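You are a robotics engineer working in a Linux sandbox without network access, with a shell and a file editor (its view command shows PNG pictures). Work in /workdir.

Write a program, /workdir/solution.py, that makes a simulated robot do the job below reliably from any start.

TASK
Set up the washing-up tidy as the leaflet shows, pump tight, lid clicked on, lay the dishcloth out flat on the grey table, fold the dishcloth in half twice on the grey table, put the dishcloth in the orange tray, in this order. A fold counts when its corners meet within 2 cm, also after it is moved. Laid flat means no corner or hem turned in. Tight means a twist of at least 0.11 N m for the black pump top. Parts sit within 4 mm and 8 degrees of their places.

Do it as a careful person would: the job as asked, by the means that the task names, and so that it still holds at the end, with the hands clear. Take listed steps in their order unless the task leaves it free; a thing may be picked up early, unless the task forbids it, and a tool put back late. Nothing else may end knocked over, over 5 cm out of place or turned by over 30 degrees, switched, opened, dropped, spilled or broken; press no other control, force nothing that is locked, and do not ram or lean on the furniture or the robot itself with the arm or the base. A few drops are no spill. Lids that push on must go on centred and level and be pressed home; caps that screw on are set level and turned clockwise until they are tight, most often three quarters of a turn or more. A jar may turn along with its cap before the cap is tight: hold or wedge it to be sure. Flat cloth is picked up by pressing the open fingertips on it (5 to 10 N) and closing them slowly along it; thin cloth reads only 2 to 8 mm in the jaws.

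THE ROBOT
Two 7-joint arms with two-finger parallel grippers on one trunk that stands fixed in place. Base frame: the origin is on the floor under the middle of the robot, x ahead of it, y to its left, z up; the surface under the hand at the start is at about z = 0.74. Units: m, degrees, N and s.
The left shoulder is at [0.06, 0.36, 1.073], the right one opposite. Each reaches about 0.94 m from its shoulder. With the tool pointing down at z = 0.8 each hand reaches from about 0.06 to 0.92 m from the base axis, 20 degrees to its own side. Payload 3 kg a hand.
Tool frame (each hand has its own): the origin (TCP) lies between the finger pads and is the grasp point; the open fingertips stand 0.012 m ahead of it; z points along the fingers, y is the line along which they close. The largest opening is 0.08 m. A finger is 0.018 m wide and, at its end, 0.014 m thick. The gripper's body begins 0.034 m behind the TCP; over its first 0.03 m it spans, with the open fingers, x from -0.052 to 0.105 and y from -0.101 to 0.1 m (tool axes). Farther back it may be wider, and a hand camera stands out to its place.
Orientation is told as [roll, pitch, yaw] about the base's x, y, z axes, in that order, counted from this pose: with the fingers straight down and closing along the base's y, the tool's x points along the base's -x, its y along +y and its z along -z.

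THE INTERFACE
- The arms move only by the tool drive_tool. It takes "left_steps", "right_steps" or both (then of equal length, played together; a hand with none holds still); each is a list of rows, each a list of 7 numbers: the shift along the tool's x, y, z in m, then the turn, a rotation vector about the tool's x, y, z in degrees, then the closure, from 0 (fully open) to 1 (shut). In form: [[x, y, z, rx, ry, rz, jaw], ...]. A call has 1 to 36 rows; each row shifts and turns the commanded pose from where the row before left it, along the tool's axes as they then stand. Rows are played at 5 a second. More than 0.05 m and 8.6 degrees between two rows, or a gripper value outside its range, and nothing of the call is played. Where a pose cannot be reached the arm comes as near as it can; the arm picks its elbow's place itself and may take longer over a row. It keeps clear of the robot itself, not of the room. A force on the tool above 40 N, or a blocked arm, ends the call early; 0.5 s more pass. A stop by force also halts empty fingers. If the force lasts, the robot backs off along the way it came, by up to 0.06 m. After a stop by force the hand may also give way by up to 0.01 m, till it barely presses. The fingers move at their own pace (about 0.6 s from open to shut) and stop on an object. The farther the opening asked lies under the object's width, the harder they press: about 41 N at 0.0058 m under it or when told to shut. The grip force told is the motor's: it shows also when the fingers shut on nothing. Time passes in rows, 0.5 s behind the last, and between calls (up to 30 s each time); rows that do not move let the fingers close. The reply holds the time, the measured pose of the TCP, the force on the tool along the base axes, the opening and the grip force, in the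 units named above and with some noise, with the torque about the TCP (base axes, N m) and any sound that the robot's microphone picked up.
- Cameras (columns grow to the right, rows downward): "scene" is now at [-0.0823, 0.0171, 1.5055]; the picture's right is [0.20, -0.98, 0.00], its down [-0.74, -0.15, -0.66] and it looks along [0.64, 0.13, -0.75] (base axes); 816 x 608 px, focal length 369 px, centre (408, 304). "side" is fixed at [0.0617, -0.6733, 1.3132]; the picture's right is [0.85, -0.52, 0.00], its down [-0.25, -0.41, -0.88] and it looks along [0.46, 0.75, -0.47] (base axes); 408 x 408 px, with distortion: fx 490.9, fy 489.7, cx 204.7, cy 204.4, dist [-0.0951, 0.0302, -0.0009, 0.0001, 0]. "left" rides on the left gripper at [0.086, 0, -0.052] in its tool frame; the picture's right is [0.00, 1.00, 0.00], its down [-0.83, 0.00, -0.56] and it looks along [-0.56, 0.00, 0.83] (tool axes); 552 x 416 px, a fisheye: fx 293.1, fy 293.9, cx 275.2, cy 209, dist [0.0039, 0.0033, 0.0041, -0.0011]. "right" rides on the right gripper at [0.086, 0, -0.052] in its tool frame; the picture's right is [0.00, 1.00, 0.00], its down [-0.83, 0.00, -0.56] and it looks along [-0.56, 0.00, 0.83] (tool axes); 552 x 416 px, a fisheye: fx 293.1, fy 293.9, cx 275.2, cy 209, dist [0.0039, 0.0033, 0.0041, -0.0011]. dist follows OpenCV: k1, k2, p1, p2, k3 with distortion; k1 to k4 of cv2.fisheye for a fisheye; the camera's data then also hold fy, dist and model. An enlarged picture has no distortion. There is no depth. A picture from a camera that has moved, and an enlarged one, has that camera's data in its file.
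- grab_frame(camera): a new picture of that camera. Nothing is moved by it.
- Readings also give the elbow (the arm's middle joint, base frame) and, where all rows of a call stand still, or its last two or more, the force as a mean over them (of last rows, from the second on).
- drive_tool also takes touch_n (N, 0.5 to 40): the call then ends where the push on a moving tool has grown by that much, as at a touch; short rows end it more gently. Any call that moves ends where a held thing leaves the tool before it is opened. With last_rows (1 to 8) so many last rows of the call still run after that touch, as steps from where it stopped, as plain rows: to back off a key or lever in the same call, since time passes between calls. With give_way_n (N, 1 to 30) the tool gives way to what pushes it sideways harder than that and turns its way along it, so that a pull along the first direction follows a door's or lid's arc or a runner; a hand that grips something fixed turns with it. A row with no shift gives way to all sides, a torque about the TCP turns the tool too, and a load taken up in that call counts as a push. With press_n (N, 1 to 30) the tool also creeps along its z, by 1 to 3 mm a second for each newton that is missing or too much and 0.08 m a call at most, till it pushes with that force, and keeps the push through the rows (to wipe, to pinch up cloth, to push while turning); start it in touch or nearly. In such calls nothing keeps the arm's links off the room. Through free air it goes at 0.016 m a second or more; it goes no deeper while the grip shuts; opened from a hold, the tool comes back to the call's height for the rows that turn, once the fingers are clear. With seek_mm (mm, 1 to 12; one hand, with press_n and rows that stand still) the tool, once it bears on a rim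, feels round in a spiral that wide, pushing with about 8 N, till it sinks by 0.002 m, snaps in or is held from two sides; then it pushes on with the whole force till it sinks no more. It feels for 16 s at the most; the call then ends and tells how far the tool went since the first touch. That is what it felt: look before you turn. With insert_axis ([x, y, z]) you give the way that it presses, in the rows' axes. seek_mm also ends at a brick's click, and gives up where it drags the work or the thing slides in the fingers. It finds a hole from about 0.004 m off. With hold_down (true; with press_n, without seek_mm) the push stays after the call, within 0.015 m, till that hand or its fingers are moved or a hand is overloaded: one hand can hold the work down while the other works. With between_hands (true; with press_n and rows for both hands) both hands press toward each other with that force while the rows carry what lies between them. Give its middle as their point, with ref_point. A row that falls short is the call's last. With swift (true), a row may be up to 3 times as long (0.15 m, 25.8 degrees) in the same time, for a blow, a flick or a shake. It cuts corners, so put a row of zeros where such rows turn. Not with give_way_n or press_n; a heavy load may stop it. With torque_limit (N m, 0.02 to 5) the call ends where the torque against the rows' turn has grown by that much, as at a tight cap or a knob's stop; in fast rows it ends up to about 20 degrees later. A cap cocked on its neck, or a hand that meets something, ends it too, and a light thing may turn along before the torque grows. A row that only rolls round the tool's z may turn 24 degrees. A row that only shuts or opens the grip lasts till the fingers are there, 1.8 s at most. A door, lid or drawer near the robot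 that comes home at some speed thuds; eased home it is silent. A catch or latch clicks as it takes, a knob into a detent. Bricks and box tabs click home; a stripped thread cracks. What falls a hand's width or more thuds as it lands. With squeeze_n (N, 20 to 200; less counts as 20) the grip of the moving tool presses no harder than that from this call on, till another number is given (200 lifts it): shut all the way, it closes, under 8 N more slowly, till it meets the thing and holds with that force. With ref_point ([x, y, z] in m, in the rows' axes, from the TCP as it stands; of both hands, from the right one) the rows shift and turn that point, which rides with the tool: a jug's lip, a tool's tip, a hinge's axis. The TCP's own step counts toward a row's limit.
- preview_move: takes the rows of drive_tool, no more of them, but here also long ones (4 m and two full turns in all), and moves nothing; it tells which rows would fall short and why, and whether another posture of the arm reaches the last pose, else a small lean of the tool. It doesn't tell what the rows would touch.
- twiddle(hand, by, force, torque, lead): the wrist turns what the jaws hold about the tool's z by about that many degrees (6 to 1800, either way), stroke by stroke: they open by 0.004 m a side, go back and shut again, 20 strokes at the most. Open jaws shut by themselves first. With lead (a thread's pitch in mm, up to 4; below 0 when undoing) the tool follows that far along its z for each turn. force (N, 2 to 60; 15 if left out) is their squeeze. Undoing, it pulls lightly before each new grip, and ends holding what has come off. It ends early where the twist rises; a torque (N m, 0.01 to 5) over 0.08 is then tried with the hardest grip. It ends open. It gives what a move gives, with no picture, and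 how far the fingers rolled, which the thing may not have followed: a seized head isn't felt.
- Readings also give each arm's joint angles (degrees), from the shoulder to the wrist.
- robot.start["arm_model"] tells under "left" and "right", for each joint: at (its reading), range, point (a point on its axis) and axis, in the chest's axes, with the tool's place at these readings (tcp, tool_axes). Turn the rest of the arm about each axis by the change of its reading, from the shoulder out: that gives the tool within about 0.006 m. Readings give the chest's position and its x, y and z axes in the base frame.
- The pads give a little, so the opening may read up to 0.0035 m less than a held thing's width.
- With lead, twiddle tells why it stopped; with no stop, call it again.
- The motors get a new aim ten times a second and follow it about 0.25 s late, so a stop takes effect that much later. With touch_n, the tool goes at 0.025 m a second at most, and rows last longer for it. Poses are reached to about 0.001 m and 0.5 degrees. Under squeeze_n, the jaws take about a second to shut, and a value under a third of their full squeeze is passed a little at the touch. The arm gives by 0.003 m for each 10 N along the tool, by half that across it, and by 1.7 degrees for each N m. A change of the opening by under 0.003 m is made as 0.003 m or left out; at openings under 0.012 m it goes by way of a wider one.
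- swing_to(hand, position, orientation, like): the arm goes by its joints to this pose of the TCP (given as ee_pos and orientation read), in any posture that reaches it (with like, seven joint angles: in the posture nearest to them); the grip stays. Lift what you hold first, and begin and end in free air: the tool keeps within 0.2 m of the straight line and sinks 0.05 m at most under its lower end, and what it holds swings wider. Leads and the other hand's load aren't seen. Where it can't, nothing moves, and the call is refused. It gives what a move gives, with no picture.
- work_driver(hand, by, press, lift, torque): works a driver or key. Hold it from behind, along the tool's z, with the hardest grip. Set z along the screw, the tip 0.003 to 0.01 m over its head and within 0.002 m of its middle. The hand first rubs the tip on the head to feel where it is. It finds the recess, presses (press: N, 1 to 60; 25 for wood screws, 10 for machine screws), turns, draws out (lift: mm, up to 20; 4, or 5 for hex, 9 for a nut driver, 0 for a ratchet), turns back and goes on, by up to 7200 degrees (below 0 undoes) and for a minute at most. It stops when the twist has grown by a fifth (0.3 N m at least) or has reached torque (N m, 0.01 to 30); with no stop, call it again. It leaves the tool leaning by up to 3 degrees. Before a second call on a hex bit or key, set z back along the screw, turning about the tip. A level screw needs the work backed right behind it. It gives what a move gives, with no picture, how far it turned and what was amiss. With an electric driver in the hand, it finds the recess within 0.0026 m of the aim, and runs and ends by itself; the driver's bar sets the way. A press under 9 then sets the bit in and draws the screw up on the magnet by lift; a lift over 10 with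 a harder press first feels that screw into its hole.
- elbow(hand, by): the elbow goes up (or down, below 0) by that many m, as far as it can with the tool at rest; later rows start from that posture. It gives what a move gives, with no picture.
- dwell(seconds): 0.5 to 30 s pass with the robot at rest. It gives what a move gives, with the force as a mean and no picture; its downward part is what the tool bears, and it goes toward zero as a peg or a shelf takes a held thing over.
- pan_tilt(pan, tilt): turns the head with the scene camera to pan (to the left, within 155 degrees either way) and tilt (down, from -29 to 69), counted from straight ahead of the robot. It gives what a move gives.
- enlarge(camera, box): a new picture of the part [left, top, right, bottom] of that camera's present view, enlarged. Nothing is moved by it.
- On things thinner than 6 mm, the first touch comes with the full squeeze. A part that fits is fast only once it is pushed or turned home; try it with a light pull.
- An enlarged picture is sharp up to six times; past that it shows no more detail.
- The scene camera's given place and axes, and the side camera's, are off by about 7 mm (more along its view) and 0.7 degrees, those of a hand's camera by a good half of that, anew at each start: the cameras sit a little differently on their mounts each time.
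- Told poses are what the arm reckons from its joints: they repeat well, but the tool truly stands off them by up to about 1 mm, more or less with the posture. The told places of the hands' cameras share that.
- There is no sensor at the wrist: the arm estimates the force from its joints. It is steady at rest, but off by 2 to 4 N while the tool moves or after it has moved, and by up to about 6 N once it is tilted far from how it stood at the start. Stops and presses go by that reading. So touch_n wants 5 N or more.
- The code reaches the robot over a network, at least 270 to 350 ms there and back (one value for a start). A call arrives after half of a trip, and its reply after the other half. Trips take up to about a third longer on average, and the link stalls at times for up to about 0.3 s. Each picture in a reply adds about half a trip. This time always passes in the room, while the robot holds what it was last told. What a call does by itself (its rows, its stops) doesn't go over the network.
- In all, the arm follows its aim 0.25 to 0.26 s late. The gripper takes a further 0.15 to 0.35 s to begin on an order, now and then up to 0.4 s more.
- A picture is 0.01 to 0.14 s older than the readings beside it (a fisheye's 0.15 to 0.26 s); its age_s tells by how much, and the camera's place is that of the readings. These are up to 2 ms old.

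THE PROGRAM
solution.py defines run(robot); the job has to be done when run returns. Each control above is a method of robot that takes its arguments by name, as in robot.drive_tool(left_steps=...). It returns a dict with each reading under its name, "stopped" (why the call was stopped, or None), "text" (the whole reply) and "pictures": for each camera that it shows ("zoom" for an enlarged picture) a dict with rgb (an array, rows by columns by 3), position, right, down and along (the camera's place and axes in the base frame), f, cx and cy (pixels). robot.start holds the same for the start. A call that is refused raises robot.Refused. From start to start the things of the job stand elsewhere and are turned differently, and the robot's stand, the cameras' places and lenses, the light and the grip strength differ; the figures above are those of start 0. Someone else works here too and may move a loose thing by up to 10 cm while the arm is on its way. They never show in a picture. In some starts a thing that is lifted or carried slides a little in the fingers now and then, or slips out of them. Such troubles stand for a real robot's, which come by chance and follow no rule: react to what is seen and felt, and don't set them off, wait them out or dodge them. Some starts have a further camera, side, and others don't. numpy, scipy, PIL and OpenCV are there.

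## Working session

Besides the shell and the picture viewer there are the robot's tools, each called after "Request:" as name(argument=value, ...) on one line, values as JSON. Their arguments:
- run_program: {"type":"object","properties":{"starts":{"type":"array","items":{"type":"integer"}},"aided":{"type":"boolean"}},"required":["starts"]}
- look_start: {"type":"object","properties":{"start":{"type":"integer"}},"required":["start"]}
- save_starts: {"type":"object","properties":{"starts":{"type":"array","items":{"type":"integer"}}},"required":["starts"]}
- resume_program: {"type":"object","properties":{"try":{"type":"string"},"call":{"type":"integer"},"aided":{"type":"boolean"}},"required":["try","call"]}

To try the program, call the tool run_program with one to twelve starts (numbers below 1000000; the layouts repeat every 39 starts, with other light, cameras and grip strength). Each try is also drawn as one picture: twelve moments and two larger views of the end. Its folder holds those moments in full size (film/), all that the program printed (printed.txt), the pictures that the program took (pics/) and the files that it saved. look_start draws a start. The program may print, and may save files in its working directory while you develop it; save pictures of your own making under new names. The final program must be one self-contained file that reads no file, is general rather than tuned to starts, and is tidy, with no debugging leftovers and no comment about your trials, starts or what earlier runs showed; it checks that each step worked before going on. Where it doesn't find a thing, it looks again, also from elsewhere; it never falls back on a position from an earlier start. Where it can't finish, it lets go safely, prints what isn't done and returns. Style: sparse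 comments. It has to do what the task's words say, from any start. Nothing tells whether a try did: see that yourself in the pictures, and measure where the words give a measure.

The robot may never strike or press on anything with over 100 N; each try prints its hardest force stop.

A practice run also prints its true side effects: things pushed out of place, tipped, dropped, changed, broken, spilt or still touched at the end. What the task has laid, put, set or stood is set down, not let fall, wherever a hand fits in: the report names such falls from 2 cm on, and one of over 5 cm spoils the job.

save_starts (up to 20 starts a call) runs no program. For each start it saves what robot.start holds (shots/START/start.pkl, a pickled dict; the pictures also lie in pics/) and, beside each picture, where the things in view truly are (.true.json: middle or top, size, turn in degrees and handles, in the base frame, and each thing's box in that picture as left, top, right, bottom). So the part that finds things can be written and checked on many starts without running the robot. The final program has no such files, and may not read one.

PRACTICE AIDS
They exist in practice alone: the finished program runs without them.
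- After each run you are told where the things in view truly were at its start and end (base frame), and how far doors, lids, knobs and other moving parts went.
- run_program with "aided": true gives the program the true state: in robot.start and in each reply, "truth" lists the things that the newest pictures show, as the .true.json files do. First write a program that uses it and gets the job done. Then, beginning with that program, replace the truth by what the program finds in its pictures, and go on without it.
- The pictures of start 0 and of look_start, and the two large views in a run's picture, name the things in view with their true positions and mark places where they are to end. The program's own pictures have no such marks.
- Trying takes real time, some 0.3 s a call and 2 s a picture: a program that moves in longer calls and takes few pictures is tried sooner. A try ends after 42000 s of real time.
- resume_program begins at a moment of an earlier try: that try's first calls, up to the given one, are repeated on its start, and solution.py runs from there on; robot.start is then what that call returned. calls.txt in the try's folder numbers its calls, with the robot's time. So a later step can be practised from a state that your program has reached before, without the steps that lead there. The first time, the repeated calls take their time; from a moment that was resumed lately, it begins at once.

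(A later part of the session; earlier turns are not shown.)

```bash
cd /workdir && ls src dev && wc -l src/*.py dev/cl4.py dev/x2.py && cat dev/b.sh && cat src/a_core.py
```

```text
dev:
__pycache__
aided.py
asm0.py
b.sh
build.py
bx.sh
c1.py
c1b.py
c2.py
c3.py
c4.py
cl0.py
cl1.py
cl2.py
cl3.py
cl4.py
data.py
devhead.py
ds.py
exp1.py
fake.py
g1.py
k1.py
k2.py
kin0.py
lay.py
lay2.py
lay3.py
lg.sh
lib0.py
mod.py
mounts.pkl
obs0.pkl
obs1.pkl
p1.py
p2.py
p3.py
p4.py
pic.py
plan_view.py
q.py
r_asm.py
rec.py
seen.pkl
sheet.py
surveys.py
t1.py
t2.py
t3.py
told.py
truth.py
tw.py
tw2.py
v
v1.py
v10.py
v11.py
v12.py
v13.py
v14.py
v15.py
v16.py
v17.py
v18.py
v19.py
v2.py
v20.py
v21.py
v22.py
v23.py
v24.py
v3.py
v4.py
v5.py
v6.py
v7.py
v8.py
v9.py
vd.py
x.py
x0.py
x1.py
x2.py

src:
a_core.py
b_room.py
c_view.py
d_parts.py
e_sheet.py
f_tidy.py
   437 src/a_core.py
    75 src/b_room.py
    66 src/c_view.py
   282 src/d_parts.py
   142 src/e_sheet.py
   303 src/f_tidy.py
   404 dev/cl4.py
   163 dev/x2.py
  1872 total
cd /workdir; python3 dev/build.py $2 src/a_core.py src/b_room.py src/c_view.py dev/told.py src/e_sheet.py src/d_parts.py src/f_tidy.py $(ls src/g_*.py 2>/dev/null) dev/$1.py
"""Sets up the washing-up tidy, lays the dishcloth flat, folds it twice and puts it in the tray."""
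from collections import namedtuple

import cv2
import numpy as np
from scipy import ndimage
from scipy.optimize import least_squares
from scipy.spatial.transform import Rotation

TABLE = 0.74
UP = np.array([0.0, 0.0, 1.0])
OPEN = 0.08
GIVE = 0.00045  # m per N that the arm yields downward


class Trouble(Exception):
    """A step did not work out."""


# ---------------------------------------------------------------- geometry

def vec(*parts):
    return np.hstack(parts).astype(float)


def norm(v):
    return np.linalg.norm(v, axis=-1)


def unit(v):
    return v / np.maximum(norm(v), 1e-12)[..., None]


def wrap(angle, period=360.0):
    return (angle + period / 2) % period - period / 2


def heading(angle):
    a = np.radians(angle)
    return np.stack([np.cos(a), np.sin(a), np.zeros_like(a)], -1)


def bearing(v):
    return np.degrees(np.arctan2(v[..., 1], v[..., 0]))


def at_height(p, z):
    return vec(p[:2], z)


def spin(rotvec):
    return Rotation.from_rotvec(rotvec, degrees=True).as_matrix()


def spin_of(matrix):
    return Rotation.from_matrix(matrix).as_rotvec(degrees=True)


def tool_axes(yaw, pitch=0.0, roll=0.0):
    return Rotation.from_euler('xyz', [roll, pitch, yaw], degrees=True).as_matrix() * [-1, 1, -1]


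def apply(matrix, v):
    return (matrix @ v[..., None])[..., 0]


def spins(rotvecs):
    return spin(rotvecs.reshape(-1, 3)).reshape(rotvecs.shape + (3,))


def lattice(*ranges):
    return np.stack(np.meshgrid(*ranges, indexing='ij'), -1).reshape(-1, len(ranges))


def balls(points, radius=0.0):
    points = np.atleast_2d(points)
    return np.c_[points, np.full(len(points), radius)]


# ---------------------------------------------------------------- obstacles

def box(centre, size, axes=np.eye(3)):
    def distance(points):
        d = np.abs((points - centre) @ axes) - np.asarray(size) / 2
        return norm(np.maximum(d, 0)) + np.minimum(d.max(-1), 0)
    return distance


def cylinder(foot, axis, radius, low, high):
    def distance(points):
        d = points - foot
        along = d @ axis
        across = np.sqrt(np.maximum((d * d).sum(-1) - along ** 2, 0)) - radius
        beyond = np.maximum(low - along, along - high)
        return np.hypot(np.maximum(across, 0), np.maximum(beyond, 0)) + np.minimum(np.maximum(across, beyond), 0)
    return distance


def half_space(point, normal):
    return lambda points: (points - point) @ normal


def cluster(spheres):
    def distance(points):
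        squares = (points ** 2).sum(-1)[..., None] - 2 * points @ spheres[:, :3].T + (spheres[:, :3] ** 2).sum(-1)
        return (np.sqrt(np.maximum(squares, 0)) - spheres[:, 3]).min(-1)
    return distance


def clearance(solids, spheres):
    """Least distance of each set of spheres (..., n, 4) from the solids."""
    least = np.full(spheres.shape[:-2], 1.0)
    for solid in solids:
        least = np.minimum(least, (solid(spheres[..., :3]) - spheres[..., 3]).min(-1))
    return least


def separation(first, second):
    """Least distance between two sets of spheres (..., n, 4)."""
    a, b = first[..., :3], second[..., :3]
    squares = (a ** 2).sum(-1)[..., :, None] - 2 * a @ np.swapaxes(b, -1, -2) + (b ** 2).sum(-1)[..., None, :]
    return (np.sqrt(np.maximum(squares, 0)) - first[..., :, None, 3] - second[..., None, :, 3]).min((-1, -2))


def carried(spheres, pos, axes):
    centres = spheres[:, :3] @ np.swapaxes(axes, -1, -2) + pos[..., None, :]
    return np.concatenate([centres, np.broadcast_to(spheres[:, 3:], centres.shape[:-1] + (1,))], -1)


def finger_spheres(gap):
    outline = [(0, 0.012), (0.014, 0.012), (0, -0.002), (0.016, -0.002), (0.021, -0.014), (0.027, -0.027)]
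    return balls([(x, side * (gap / 2 + y), z) for side in (-1, 1) for x in (-0.009, 0, 0.009) for y, z in outline])


PALM = np.vstack([
    balls(lattice([-0.012, 0.012], np.linspace(-0.093, 0.093, 15), [-0.043]), 0.009),
    balls(lattice([0], np.linspace(-0.082, 0.082, 7), [-0.062, -0.09]), 0.022),
    balls(lattice([-0.043], [-0.008, 0.008], [-0.051, -0.073]), 0.01),
    balls([(0.094, 0, -0.062)], 0.021),
    balls(np.linspace((0.03, 0, -0.09), (0.075, 0, -0.07), 5), 0.009),
    balls(lattice([0], [0], [-0.125, -0.155, -0.2]), 0.046),
    balls(lattice([0], [-0.075, 0.075], [-0.13]), 0.026)])
HULL = np.vstack([PALM[PALM[:, 3] > 0.02], balls(lattice([0], [-0.035, 0, 0.035], [-0.012]), 0.025), balls((-0.038, 0, -0.062), 0.019)])


# ---------------------------------------------------------------- kinematics

class Chain:
    """Kinematics of one arm, for many postures at once (angles in degrees)."""

    def __init__(self, model, chest, chest_axes, side):
        frame = np.array(chest_axes, float).T
        self.at = np.array(model['at'], float)
        self.low, self.high = np.array(model['range'], float).T
        self.points = np.array(model['point']) @ frame.T + chest
        self.axes = unit(np.array(model['axis']) @ frame.T)
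        self.tcp = frame @ model['tcp'] + chest
        self.tool = Rotation.from_matrix(frame @ np.array(model['tool_axes']).T).as_matrix()
        shoulder, _, upper, elbow, wrist, _, last = self.points
        ahead = self.axes[4] * np.sign(self.axes[4] @ (wrist - elbow))
        inward = -side * self.axes[5]
        self.flesh = {
            2: np.vstack([balls(np.linspace(shoulder, upper, 4)[1:], 0.075), balls(elbow + side * 0.05 * self.axes[3], 0.066)]),
            3: np.vstack([balls(elbow - side * 0.05 * self.axes[3], 0.066), balls(wrist - 0.37 * ahead, 0.07)]),
            4: np.vstack([balls([wrist - d * ahead for d in (0.3, 0.24)], 0.064),
                          balls([wrist - d * ahead + s * inward for d, s in ((0.18, 0.04), (0.12, 0.07), (0.06, 0.08), (0, 0.07))], 0.052)]),
            5: np.vstack([balls(np.linspace(wrist, last - 0.145 * self.tool[:, 2], 3), 0.054), balls(last - 0.045 * self.tool[:, 2], 0.05)])}

    def links(self, q):
        turn, shift, frames = np.eye(3), np.zeros(3), []
        for i in range(7):
            a = np.radians(q[..., i] - self.at[i])[..., None, None]
            k = np.cross(np.eye(3), self.axes[i])
            step = np.eye(3) + np.sin(a) * k + (1 - np.cos(a)) * (k @ k)
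            shift = shift + apply(turn, self.points[i] - step @ self.points[i])
            turn = turn @ step
            frames.append((turn, shift))
        return frames

    def pose(self, q):
        turn, shift = self.links(q)[-1]
        return turn @ self.tcp + shift, turn @ self.tool

    def spheres(self, q):
        frames = self.links(q)
        return np.concatenate([carried(s, frames[i][1], frames[i][0]) for i, s in self.flesh.items()], -2)

    def approach(self, q, pos, axes, rounds, swivel=None):
        """Least joint motion toward the pose; with swivel, the elbow goes that far out of the arm's upright plane."""
        for _ in range(rounds):
            frames = self.links(q)
            points = np.stack([turn @ p + shift for (turn, shift), p in zip(frames, self.points)], -2)
            hinges = np.stack([turn @ a for (turn, _), a in zip(frames, self.axes)], -2)
            turn, shift = frames[-1]
            now = turn @ self.tcp + shift
            twist = 0.5 * np.cross(turn @ self.tool, axes, axis=-2).sum(-1)
            error = np.concatenate([pos - now, 0.3 * twist], -1)
            slope = np.concatenate([np.cross(hinges, now[..., None, :] - points), 0.3 * hinges], -1)
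            if swivel is not None:
                across = unit(np.cross(UP, points[..., 4, :] - self.points[0]))
                out = ((points[..., 3, :] - self.points[0]) * across).sum(-1)
                lever = (np.cross(hinges, points[..., 3:4, :] - points) * across[..., None, :]).sum(-1) * (np.arange(7) < 3)
                error = np.concatenate([error, 0.3 * (swivel - out)[..., None]], -1)
                slope = np.concatenate([slope, 0.3 * lever[..., None]], -1)
            damped = np.swapaxes(slope, -1, -2) @ slope + 2e-5 * np.eye(error.shape[-1])
            step = np.degrees(slope @ np.linalg.solve(damped, error[..., None]))[..., 0]
            q = q + step / np.maximum(np.abs(step).max(-1, keepdims=True) / 25, 1)
        return q

    def solve(self, pos, axes, swivel):
        wrist = pos - 0.207 * axes[..., 2] - self.points[0]
        q = np.zeros(pos.shape[:-1] + (7,)) + [0, 0, 0, 120, 0, 60, 0]
        q[..., 0] = bearing(wrist) * self.axes[0, 2]
        q[..., 1] = np.interp(norm(wrist[..., :2]), [0.3, 0.55, 0.8], [-35, 5, 65])
        q[..., 3] = np.interp(norm(wrist), [0.3, 0.55, 0.8], [165, 125, 45])
        for _ in range(2):
            turn, _ = self.links(q)[-1]
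            now = turn @ self.tool
            rest = np.swapaxes(now, -1, -2) @ axes
            roll = np.degrees(np.arctan2(rest[..., 1, 0] - rest[..., 0, 1], rest[..., 0, 0] + rest[..., 1, 1]))
            q[..., 6] += roll * np.sign(self.axes[6] @ self.tool[:, 2])
            q = self.approach(q, pos, axes, 9, swivel)
        middle = (self.low + self.high) / 2
        return self.approach(middle + wrap(q - middle), pos, axes, 3)

    def follow(self, q, positions, axes):
        """Postures along a path (first index), and for each step whether the arm gets there in comfort."""
        path = []
        for p, a in zip(positions, axes):
            q = self.approach(q, p, a, 3)
            path.append(q)
        path = np.array(path)
        p, a = self.pose(path)
        reached = (norm(p - positions) < 0.001) & (np.abs(a - axes).max((-1, -2)) < 0.01)
        return path, reached & (self.leeway(path) > 3) & (path[..., 3] > 30)

    def leeway(self, q):
        return np.minimum(q - self.low, self.high - q).min(-1)


# ---------------------------------------------------------------- the robot

Pose = namedtuple('Pose', 'pos axes')
Station = namedtuple('Station', 'cost pos axes above q room tag')


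class Hand:
    def __init__(self, body, name, side):
        start = body.robot.start
        self.body, self.name, self.side = body, name, side
        self.chain = Chain(start['arm_model'][name], np.array(start['chest position']), start['chest axes'], side)
        self.load = np.zeros((0, 4))
        self.read(start)
        self.aim = Pose(self.pos, self.axes)
        self.jaw = 1.0 if start[name + '_grasp_force'] > 5 else float(np.clip(1 - self.gap / OPEN, 0, 1))

    def read(self, reply):
        if self.name + '_ee_pos' in reply:
            self.pos, angles, self.force, self.torque, self.q = (
                np.array(reply[f'{self.name}_{key}'], float) for key in ('ee_pos', 'orientation', 'ft_force', 'ft_torque', 'joint angles'))
            self.axes = tool_axes(*angles[::-1])
            self.gap = reply[self.name + '_finger_gap']

    @property
    def other(self):
        return self.body.right if self.side > 0 else self.body.left

    def spheres(self, q, load=None):
        load = self.load if load is None else load
        own = np.vstack([PALM, finger_spheres(self.gap), load])
        return np.concatenate([self.chain.spheres(q), carried(own, *self.chain.pose(q))], -2)

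    def hull(self, q):
        return np.concatenate([self.chain.spheres(q), carried(HULL, *self.chain.pose(q))], -2)

    def bulk(self):
        return cluster(self.hull(self.q))

    def stations(self, options, solids, gap, rise, margin=0.003, load=None, near=(), alone=False, keep=40):
        """Ranks tool poses (pos, axes, cost, tag) that can be reached straight down from `rise` above.

        The solids in `near` only have to clear the palm and the arm.
        """
        pos, axes, cost = (np.array([o[i] for o in options], float) for i in range(3))
        fingers = finger_spheres(gap) if load is None else np.vstack([finger_spheres(gap), load])
        solids, near, mate = list(solids), list(near), [] if alone else [self.other.bulk()]
        room = clearance(solids + near, carried(PALM, pos, axes))
        for share in (0, 0.15, 0.4, 1):
            ok = room > margin
            lifted = pos[ok] + share * rise * UP
            room[ok] = np.minimum(room[ok], clearance(solids, carried(fingers, lifted, axes[ok])))
            if share:
                room[ok] = np.minimum(room[ok], clearance(solids + near, carried(PALM, lifted, axes[ok])))
        wrist = norm(pos - 0.207 * axes[..., 2] - self.chain.points[0])
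        usable = np.flatnonzero((room > margin) & (wrist < 0.81))
        order = usable[np.argsort((cost + crowding(room))[usable])]
        found = []
        for first in range(0, len(order), keep):
            swivels = -self.side * np.array([0, 0.07, 0.15, -0.07])
            index = np.repeat(order[first:first + keep], len(swivels))
            swivel = np.tile(swivels, len(index) // len(swivels))
            heights = np.linspace(0, rise, 2 + int(rise / 0.03))[:, None, None] * UP
            q = self.chain.solve(pos[index], axes[index], swivel)
            path, fine = self.chain.follow(q, pos[index] + heights, np.broadcast_to(axes[index], (len(heights),) + axes[index].shape))
            arm_room = clearance(solids + near + mate, self.chain.spheres(path)).min(0)
            hand_room = clearance(mate, carried(PALM, pos[index] + heights, axes[index])).min(0)
            strain = (np.maximum(15 - self.chain.leeway(path).min(0), 0) / 10 + np.maximum(12 - np.abs(path[..., 5]).min(0), 0) / 6
                      + np.maximum(45 - path[..., 3].min(0), 0) / 15 + np.abs(path[-1] - self.q).max(-1) / 300 + (q[:, 2] / 90) ** 2)
            total = cost[index] + crowding(room[index]) + crowding(np.minimum(arm_room, hand_room) / 2) + strain
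            for k in np.flatnonzero(fine.all(0) & (arm_room > margin + 0.003) & (hand_room > 0.01)):
                i = index[k]
                found.append(Station(total[k], pos[i], axes[i], pos[i] + rise * UP, path[-1, k], room[i], options[i][3]))
            if len(found) > 5:
                break
        return sorted(found, key=lambda s: s.cost)

    def swing_room(self, start, end, solids, level):
        """Clearance of a move by the joints, or -1 if it strays or tips what is held."""
        q = np.linspace(start, end, 3 + int(np.abs(end - start).max() / 4))
        pos, axes = self.chain.pose(q)
        line = np.linspace(pos[0], pos[-1], 20)
        stray = norm(pos[:, None] - line).min(1).max() > 0.17 or pos[:, 2].min() < min(pos[0, 2], pos[-1, 2]) - 0.04
        if stray or (level and (axes[:, 2] @ axes[0, 2]).min() < np.cos(np.radians(level))):
            return -1
        room = clearance(solids, self.spheres(q))
        needed = np.minimum(np.minimum(room[0] + 0.002 * np.arange(len(q)), room[-1] + 0.002 * np.arange(len(q))[::-1]) - 0.003, 0.025)
        return (room - needed).min()

    def route(self, goal, solids, level=None):
        solids = list(solids) + [self.other.bulk()]
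        if self.swing_room(self.q, goal, solids, level) > 0:
            return [goal]
        (start_pos, start_axes), (end_pos, end_axes) = self.chain.pose(self.q), self.chain.pose(goal)
        random = np.random.default_rng(0)
        for attempt in range(60):
            count = 1 + attempt % 3
            shares = (np.arange(count) + random.uniform(0.2, 0.8, count) if attempt > 2 else np.arange(count) + 0.5) / count
            q = self.q + shares[:, None] * (goal - self.q)
            pos = start_pos + shares[:, None] * (end_pos - start_pos)
            pos = pos + [0, -0.03 * self.side, 0.03] + random.uniform(-1, 1, (count, 3)) * min(0.004 * attempt, 0.12) + 0.002 * attempt * UP
            axes = self.chain.pose(q)[1]
            if level:
                lean = np.cross(apply(axes, start_axes[2]), UP)
                axes = spin(np.degrees(np.arcsin(np.clip(norm(lean), 0, 1)))[:, None] * unit(lean)) @ axes
            q = self.chain.approach(q, pos, axes, 8)
            stops = [self.q, *q, goal]
            free = self.chain.leeway(q).min() > 3 and clearance(solids, self.spheres(q)).min() > 0.02
            if free and all(self.swing_room(a, b, solids, level) > 0 for a, b in zip(stops, stops[1:])):
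                return stops[1:]
        return None

    def swing(self, stations, solids, level=None):
        """Goes above the first of the stations to which there is a free way."""
        for station in stations[:8]:
            route = self.route(station.q, solids, level)
            if route is None:
                continue
            try:
                for q in route:
                    pos, axes = (station.above, station.axes) if q is route[-1] else self.chain.pose(q)
                    angles = Rotation.from_matrix(axes * [-1, 1, -1]).as_euler('xyz', degrees=True)
                    reply = self.body.call('swing_to', hand=self.name, position=pos.tolist(), orientation=angles.tolist(), like=q.tolist())
                    self.aim = Pose(self.pos, self.axes) if reply['stopped'] else Pose(pos, axes)
                    if reply['stopped']:
                        raise Trouble(f'the {self.name} arm was stopped: {reply["stopped"]}')
                return station
            except self.body.robot.Refused as e:
                log('   REFUSED', e)  #DEV
                continue
        raise Trouble(f'there is no free way for the {self.name} arm')

    def park(self, solids):
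        pos = vec(0.4, 0.36 * self.side, 1.1)
        if norm(self.pos - pos) > 0.03:
            self.swing(self.stations([(pos, tool_axes(yaw), abs(yaw) / 50, None) for yaw in (0, -20, 20)], solids, self.gap, 0.0), solids)

    def rows(self, poses):
        rows = []
        for pos, axes, jaw in poses:
            rows.append([*((pos - self.aim.pos) @ self.aim.axes).tolist(), *spin_of(self.aim.axes.T @ axes).tolist(), float(jaw)])
            self.aim, self.jaw = Pose(pos, axes), float(jaw)
        return rows

    def resync(self, stopped, pressed):
        """Rows count from the commanded pose, which stops and presses shift."""
        if stopped:
            self.aim = Pose(self.pos, self.axes)
        elif pressed:
            self.aim = Pose(self.pos - GIVE * self.force[2] * UP, self.aim.axes)
        elif norm(self.force) < 7 and (norm(self.aim.pos - self.pos) > 0.005 or norm(spin_of(self.aim.axes @ self.axes.T)) > 1.5):
            self.aim = Pose(self.pos, self.axes)

    def path(self, pos=None, axes=None, step=0.03, turn=7.0, count=1, start=None):
        start = start or self.aim
        shift = np.zeros(3) if pos is None else pos - start[0]
        rotvec = np.zeros(3) if axes is None else spin_of(axes @ start[1].T)
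        count = int(max(count, np.ceil(norm(shift) / step), np.ceil(norm(rotvec) / turn)))
        return [(start[0] + s * shift, spin(s * rotvec) @ start[1], self.jaw) for s in np.arange(1, count + 1) / count]

    def move(self, pos=None, axes=None, step=0.03, turn=7.0, count=1, **options):
        return self.body.play({self: self.path(pos, axes, step, turn, count)}, **options)

    def set_gap(self, gap, **options):
        self.jaw = float(np.clip(1 - gap / OPEN, 0, 1))
        return self.move(**options)

    def press(self, force, rows, **options):
        return self.move(count=rows, press_n=force, insert_axis=(-UP @ self.axes).tolist(), **options)


def crowding(room):
    return 3 * np.exp(-np.maximum(room, 0) / 0.007)


class Body:
    def __init__(self, robot):
        self.robot = robot
        self.left, self.right = Hand(self, 'left', 1), Hand(self, 'right', -1)
        self.heard = ''

    def call(self, control, **arguments):
        reply = getattr(self.robot, control)(**arguments)
        self.left.read(reply)
        self.right.read(reply)
        self.heard += str(reply.get('heard') or '')
        trace(self, control, arguments, reply)  #DEV
        return reply

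    def play(self, paths, **options):
        rows = {hand.name + '_steps': hand.rows(poses) for hand, poses in paths.items()}
        for first in range(0, len(next(iter(rows.values()))), 36):
            reply = self.call('drive_tool', **{key: r[first:first + 36] for key, r in rows.items()}, **options)
            if reply['stopped']:
                break
        for hand in paths:
            hand.resync(reply['stopped'], 'press_n' in options)
        return reply
```

```bash
cd /workdir && cat src/b_room.py src/c_view.py src/e_sheet.py
```

```text
# ---------------------------------------------------------------- the things

# Round parts as stacked cylinders (radius, from, to) on their own z axis; the pump's spout lies along its x.
ROUND = {
    'bottle': [(0.025, 0, 0.076), (0.02, 0.076, 0.082), (0.013, 0.082, 0.0993)],
    'dish': [(0.028, 0, 0.028)],
    'brush': [(0.0235, 0, 0.03), (0.016, 0.03, 0.064)],
    'tin': [(0.022, 0, 0.075)],
    'lid': [(0.0225, 0, 0.017)],
    'pump': [(0.003, 0, 0.05), (0.017, 0.05, 0.066), (0.01, 0.066, 0.09)]}
BOXES = {'base': (0.216, 0.08, 0.022), 'block': (0.048, 0.048, 0.056), 'tray': (0.19, 0.24, 0.022)}
WELLS = {'bottle': (-0.07, 0.026), 'dish': (0.0, 0.029), 'tin': (0.07, 0.023)}
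STACKED = {'pump': ('bottle', 0.04), 'brush': ('dish', 0.004), 'lid': ('tin', 0.069)}
# In the leaflet's order: the heights to grip each part at, its width there, and how much higher it stands on the rim of its seat.
Part = namedtuple('Part', 'grips width rim')
PARTS = {'bottle': Part((0.069, 0.074), 0.05, 0.016), 'pump': Part((0.062,), 0.034, 0.0095), 'dish': Part((0.029,), 0.056, 0.016),
         'brush': Part((0.052,), 0.032, 0.024), 'tin': Part((0.052, 0.062), 0.044, 0.016), 'lid': Part((0.0185,), 0.045, 0.006)}
WELL_FLOOR = 0.006
COLLAR = 0.058


def upright(pos, yaw=0.0):
    return Pose(np.array(pos, float), spin(yaw * UP))


def on(pose, local):
    return pose.pos + np.asarray(local, float) @ pose.axes.T


def solids_of(name, pose):
    if name in BOXES:
        return [box(on(pose, UP * BOXES[name][2] / 2), BOXES[name], pose.axes)]
    solids = [cylinder(pose.pos, pose.axes[:, 2], *part) for part in ROUND[name]]
    if name == 'pump':
        solids.append(box(on(pose, (0.02, 0, 0.086)), (0.028, 0.008, 0.008), pose.axes))
    return solids


def spheres_of(name, pose):
    rims = [(r * np.cos(a), r * np.sin(a), z) for r, *ends in ROUND[name] for z in ends for a in np.arange(8) * np.pi / 4]
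    return balls(on(pose, rims), 0.002)


class Room:
    """What is known of where things are. The table stands square to the robot, between a wall on the left and a counter."""

    def __init__(self):
        self.things, self.fitted, self.offered = {}, [], None
        self.front, self.wall = 0.24, 0.53
        self.cloth = np.zeros((0, 4))

    def solids(self, *without):
        solids = [half_space(TABLE * UP, UP), half_space(vec(0, self.wall, 0), vec(0, -1, 0)),
                  half_space(vec(self.front + 0.71, 0, 0), vec(-1, 0, 0)),
                  box(vec(self.front + 0.4, self.wall - 1.4, 0.5), (0.9, 1.0, 0.86)),
                  box(vec(-0.03, 0, TABLE / 2), (0.36, 1.1, TABLE)), cylinder(vec(-0.15, 0, 0), UP, 0.1, 0, 1.7)]
        if 'base' not in self.things:
            return solids + [box(vec(0.7, 0.1, TABLE), (0.9, 1.2, 0.25)), box(vec(0.9, 0.3, TABLE), (0.4, 0.8, 0.56))]
        # The leaflet leans back from a line behind the base.
        foot = max(self.front + 0.45, on(self.things['base'], lattice([-0.108, 0.108], [-0.04, 0.04], [0]))[:, 0].max())
        solids.append(box(vec(foot + 0.096, self.wall - 0.29, TABLE + 0.1325), (0.012, 0.58, 0.335), spin([0, 36, 0])))
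        if len(self.cloth) and 'cloth' not in without:
            solids.append(cluster(self.cloth))
        return solids + [s for name, pose in self.things.items() if name not in without for s in solids_of(name, pose)]

    def seat(self, name):
        if name in WELLS:
            return on(self.things['base'], (WELLS[name][0], 0, WELL_FLOOR))
        holder, height = STACKED[name]
        return self.things[holder].pos + height * UP

    def move_base(self, pose):
        self.things['base'] = pose
        for name in self.fitted:
            self.things[name] = Pose(self.seat(name), self.things[name].axes)
# ---------------------------------------------------------------- pictures

LENS_AT = vec(0.086, 0, -0.052)
CLEAR_SIGHT = unit(vec(-0.375, 0, 0.927))  # middle of what a hand camera sees past the fingers


class View:
    """A picture and its camera; `mount` corrects the camera's place and turn in the frame `holder`."""

    def __init__(self, picture, holder=np.eye(3), mount=np.zeros(6)):
        self.rgb = np.asarray(picture['rgb'], np.float32)
        self.told = Pose(vec(picture['position']), Rotation.from_matrix(np.c_[picture['right'], picture['down'], picture['along']]).as_matrix())
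        self.focal = vec(picture['f'], picture.get('fy', picture['f']))
        self.centre = vec(picture['cx'], picture['cy'])
        self.fisheye = np.r_[1, picture['dist']][::-1] if picture.get('model') == 'fisheye' else None
        self.holder = holder
        self.correct(mount)

    def correct(self, mount):
        self.pos = self.told.pos + self.holder @ mount[:3]
        self.axes = spin(self.holder @ mount[3:]) @ self.told.axes

    def project(self, points):
        d = (points - self.pos) @ self.axes
        if self.fisheye is None:
            return self.centre + self.focal * d[..., :2] / np.maximum(d[..., 2:], 1e-6)
        off = np.maximum(norm(d[..., :2]), 1e-9)
        angle = np.arctan2(off, d[..., 2])
        return self.centre + self.focal * d[..., :2] * (angle * np.polyval(self.fisheye, angle ** 2) / off)[..., None]

    def rays(self, pixels):
        flat = (pixels - self.centre) / self.focal
        depth = np.ones(flat.shape[:-1])
        if self.fisheye is not None:
            angle = off = np.maximum(norm(flat), 1e-9)
            for _ in range(4):
                angle = off / np.polyval(self.fisheye, angle ** 2)
            depth = off / np.tan(angle)
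        return unit(np.concatenate([flat, depth[..., None]], -1)) @ self.axes.T

    def on_plane(self, pixels, z):
        rays = self.rays(pixels)
        return self.pos + rays * ((z - self.pos[2]) / rays[..., 2])[..., None]

    def sample(self, points, image=None):
        pixels = self.project(points).astype(np.float32)
        return cv2.remap(self.rgb if image is None else image, pixels[..., 0], pixels[..., 1], cv2.INTER_LINEAR)


def disc(radius):
    return cv2.getStructuringElement(cv2.MORPH_ELLIPSE, (2 * radius + 1,) * 2)


def ground_grid(centre, half, step, yaw=0.0):
    """Points of a level square, rows running against its x and columns against its y."""
    line = -np.arange(-half, half + step / 2, step)
    return centre + line[:, None, None] * heading(yaw) + line[None, :, None] * heading(yaw + 90)


def viewpoints(target, distance, leans=(0, 10, 20), yaws=np.arange(-180, 180, 15.0)):
    options = []
    for lean in leans:
        for yaw in yaws:
            axes = tool_axes(yaw, 22 - lean)
            options.append((target - axes @ (distance * CLEAR_SIGHT + LENS_AT), axes, abs(lean - leans[0]) / 10, None))
    return options
# ---------------------------------------------------------------- seeing the cloth

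# The cloth's own frame has x along a short hem and y along a long one; corners are numbered anticlockwise.
CLOTH = vec(0.275, 0.33)
CORNERS = np.array([(0, 0), (1, 0), (1, 1), (0, 1)]) * CLOTH
Tip = namedtuple('Tip', 'pos inward fill')
Corner = namedtuple('Corner', 'pos inward number face misfit')


def soft(depth):
    return np.clip(depth / 0.003 + 0.5, 0, 1)


def plaid(points):
    """Greenness of the cloth at points of its own frame: 1 in the checks, 0 beside it."""
    inside = soft(CLOTH / 2 - np.abs(points - CLOTH / 2)).prod(-1)
    check = soft(np.abs(wrap(points - (0.002, 0.0313), vec(0.0346, 0.0341))) - 0.0037).prod(-1)
    return (inside * (0.26 + 0.74 * check)).astype(np.float32)


def corner_patch(number, face, line):
    a, b = np.meshgrid(line, line, indexing='ij')[::face]
    return plaid(CORNERS[number] + a[..., None] * heading(90 * number)[:2] + b[..., None] * heading(90 * number + 90)[:2])


class Outline:
    """The cloth as seen from above, in a level picture of 1 mm pixels."""
    STEP = 0.001

    def __init__(self, view, centre, half=0.3):
        self.grid = ground_grid(at_height(centre, TABLE + 0.003), half, self.STEP)
        self.image = view.sample(self.grid)
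        red, green, blue = np.log(cv2.GaussianBlur(self.image, (0, 0), 0.9) + 6).transpose(2, 0, 1)
        tint, warmth = green - (red + blue) / 2, green - red
        grey = (np.abs(tint - 0.015) < 0.05) & (np.abs(warmth) < 0.25) & (green > 3.5)
        tint, warmth = tint - np.median(tint[grey]), warmth - np.median(warmth[grey])
        checks = cv2.morphologyEx(((tint > 0.17) & (warmth > 0.15)).astype(np.uint8), cv2.MORPH_OPEN, disc(1))
        if checks.sum() < 2000:
            raise Trouble('the dishcloth is not in view')
        mask = cv2.dilate(checks, disc(10)) & (tint > 0.05) & (warmth > 0.03)
        mask = cv2.morphologyEx(cv2.morphologyEx(mask, cv2.MORPH_CLOSE, disc(4)), cv2.MORPH_OPEN, disc(2))
        contour = max(cv2.findContours(mask, cv2.RETR_EXTERNAL, cv2.CHAIN_APPROX_NONE)[0], key=cv2.contourArea)
        self.mask = cv2.drawContours(np.zeros_like(mask), [contour], 0, 1, -1)
        self.green = np.clip(tint / np.percentile(tint[checks > 0], 50), 0, 1) * cv2.dilate(self.mask, disc(3))
        self.green = self.green.astype(np.float32)
        self.index = contour[:, 0, 1], contour[:, 0, 0]
        self.edge = self.grid[self.index]
        self.area = self.mask.sum() * self.STEP ** 2
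        self.centre = self.grid[self.mask > 0].mean(0)

    def at(self, points, image=None):
        pixels = ((self.grid[0, 0] - points) / self.STEP).astype(np.float32)
        return cv2.remap(self.green if image is None else image, pixels[..., 1], pixels[..., 0], cv2.INTER_LINEAR)

    def tips(self):
        kernel = disc(20).astype(np.float32)
        fill = cv2.filter2D(self.mask.astype(np.float32), -1, kernel / kernel.sum())[self.index]
        tips = []
        for i in np.flatnonzero((fill <= ndimage.minimum_filter1d(fill, 31, mode='wrap')) & (fill < 0.44)):
            near = (self.mask > 0) & (norm(self.grid - self.edge[i]) < 0.025)
            if all(norm(self.edge[i] - tip.pos) > 0.015 for tip in tips):
                tips.append(Tip(self.edge[i], bearing(self.grid[near].mean(0) - self.edge[i]), fill[i]))
        return tips

    def corner(self, tip):
        """The corner of the pattern that looks most like this tip."""
        line, search = np.arange(-10, 53) * self.STEP, np.arange(-20, 59) * self.STEP
        weight = (1 / (1 + (np.hypot(*np.meshgrid(line, line)) / 0.05) ** 4)).astype(np.float32)
        kinds = [(number, face, corner_patch(number, face, line)) for number in range(4) for face in (1, -1)]
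        found = []
        for inward in tip.inward + np.arange(-24, 25, 3):
            a, b = heading(inward - 45), heading(inward + 45)
            seen = self.at(tip.pos + search[:, None, None] * a + search[None, :, None] * b)
            for number, face, patch in kinds:
                misfit, _, (j, i), _ = cv2.minMaxLoc(cv2.matchTemplate(seen, patch, cv2.TM_SQDIFF, mask=weight))
                pos = tip.pos + (search[i] - line[0]) * a + (search[j] - line[0]) * b
                found.append(Corner(pos, inward, number, face, np.sqrt(max(misfit, 0) / (weight ** 2).sum()) + 0.015 * (face < 0)))
        self.found = found  #DEV
        return min(found, key=lambda c: c.misfit)

    def quad(self):
        """Corners where straight lines fitted to the four sides meet."""
        rect = cv2.boxPoints(cv2.minAreaRect((self.edge[:, :2] * 1000).astype(np.float32))) / 1000
        lines = []
        for a, b in zip(rect, np.roll(rect, -1, 0)):
            along = unit(b - a)
            out = vec(along[1], -along[0])
            s, d = (self.edge[:, :2] - a) @ along / norm(b - a), (self.edge[:, :2] - a) @ out
            side = (s > 0.15) & (s < 0.85) & (np.abs(d) < 0.04)
            slope, offset = np.polyfit(s[side], d[side], 1) if side.sum() > 20 else (0, 0)
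            lines.append((a + offset * out, b - a + slope * out))
        return np.array([vec(p + u * np.linalg.solve(np.c_[u, -v], q - p)[0], TABLE) for (p, u), (q, v) in zip(lines, lines[1:] + lines[:1])])


class Sheet:
    """The whole pattern laid over the picture, bent a little to fit."""

    def __init__(self, outline):
        self.outline = outline
        self.points = np.stack(np.meshgrid(*(np.arange(-0.016, side + 0.016, 0.002) for side in CLOTH), indexing='ij'), -1)
        self.pattern = plaid(self.points)
        smooth = cv2.GaussianBlur(outline.green, (0, 0), 1.5)
        slope = np.gradient(smooth, axis=0) + 1j * np.gradient(smooth, axis=1)
        weave = np.degrees(np.angle((slope ** 4).sum())) / 4
        found = []
        for yaw, face in lattice(weave + np.arange(0, 360, 90), [1, -1]):
            grid = ground_grid(outline.centre, 0.26, 0.002, yaw + 180)[:, ::int(face)]
            misfit, _, (j, i), _ = cv2.minMaxLoc(cv2.matchTemplate(outline.at(grid, smooth), self.pattern, cv2.TM_SQDIFF))
            terms = np.zeros((10, 2))
            terms[1:3] = np.array([heading(yaw)[:2], heading(yaw + 90 * face)[:2]]) * 0.15
            terms[0] = grid[i, j, :2] + (CLOTH / 2 - self.points[0, 0]) @ terms[1:3] / 0.15
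            found.append((misfit, terms))
        self.misfit, self.terms = min((self.bend(terms, smooth) for _, terms in sorted(found, key=lambda f: f[0])[:4]), key=lambda f: f[0])
        self.seen = outline.at(self.place(self.points))

    @staticmethod
    def powers(points):
        x, y = np.moveaxis((points - CLOTH / 2) / 0.15, -1, 0)
        return np.stack([x ** (n - k) * y ** k for n in range(4) for k in range(n + 1)], -1)

    def place(self, points, terms=None):
        flat = self.powers(np.asarray(points)) @ (self.terms if terms is None else terms)
        return np.concatenate([flat, np.full(flat.shape[:-1] + (1,), TABLE)], -1)

    def bend(self, terms, smooth):
        powers = self.powers(self.points).reshape(-1, 10)
        stiffness = np.diag(np.repeat([0, 1e5, 1e5, 3e5, 3e5, 3e5, 6e5, 6e5, 6e5, 6e5], 2))
        slopes = [-g / self.outline.STEP for g in np.gradient(smooth)]
        start, wanted = terms, cv2.GaussianBlur(self.pattern, (0, 0), 0.7)
        for _ in range(12):
            world = self.place(self.points, terms)
            error = (self.outline.at(world, smooth) - wanted).ravel()
            slope = np.stack([self.outline.at(world, g).ravel() for g in slopes], -1)
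            rows = (powers[:, :, None] * slope[:, None, :]).reshape(-1, 20)
            weighted = rows.T / (1 + (error / 0.25) ** 2)
            terms = terms - np.linalg.solve(weighted @ rows + stiffness, weighted @ error + stiffness @ (terms - start).ravel()).reshape(10, 2)
        return np.sqrt(np.mean(error ** 2)), terms

    def missing(self):
        """Area of each corner's check that is not where it should be."""
        gone = (self.pattern > 0.9) & (self.seen < 0.4)
        return np.array([(gone & (norm(self.points - corner) < 0.04)).sum() * 4e-6 for corner in CORNERS])
```

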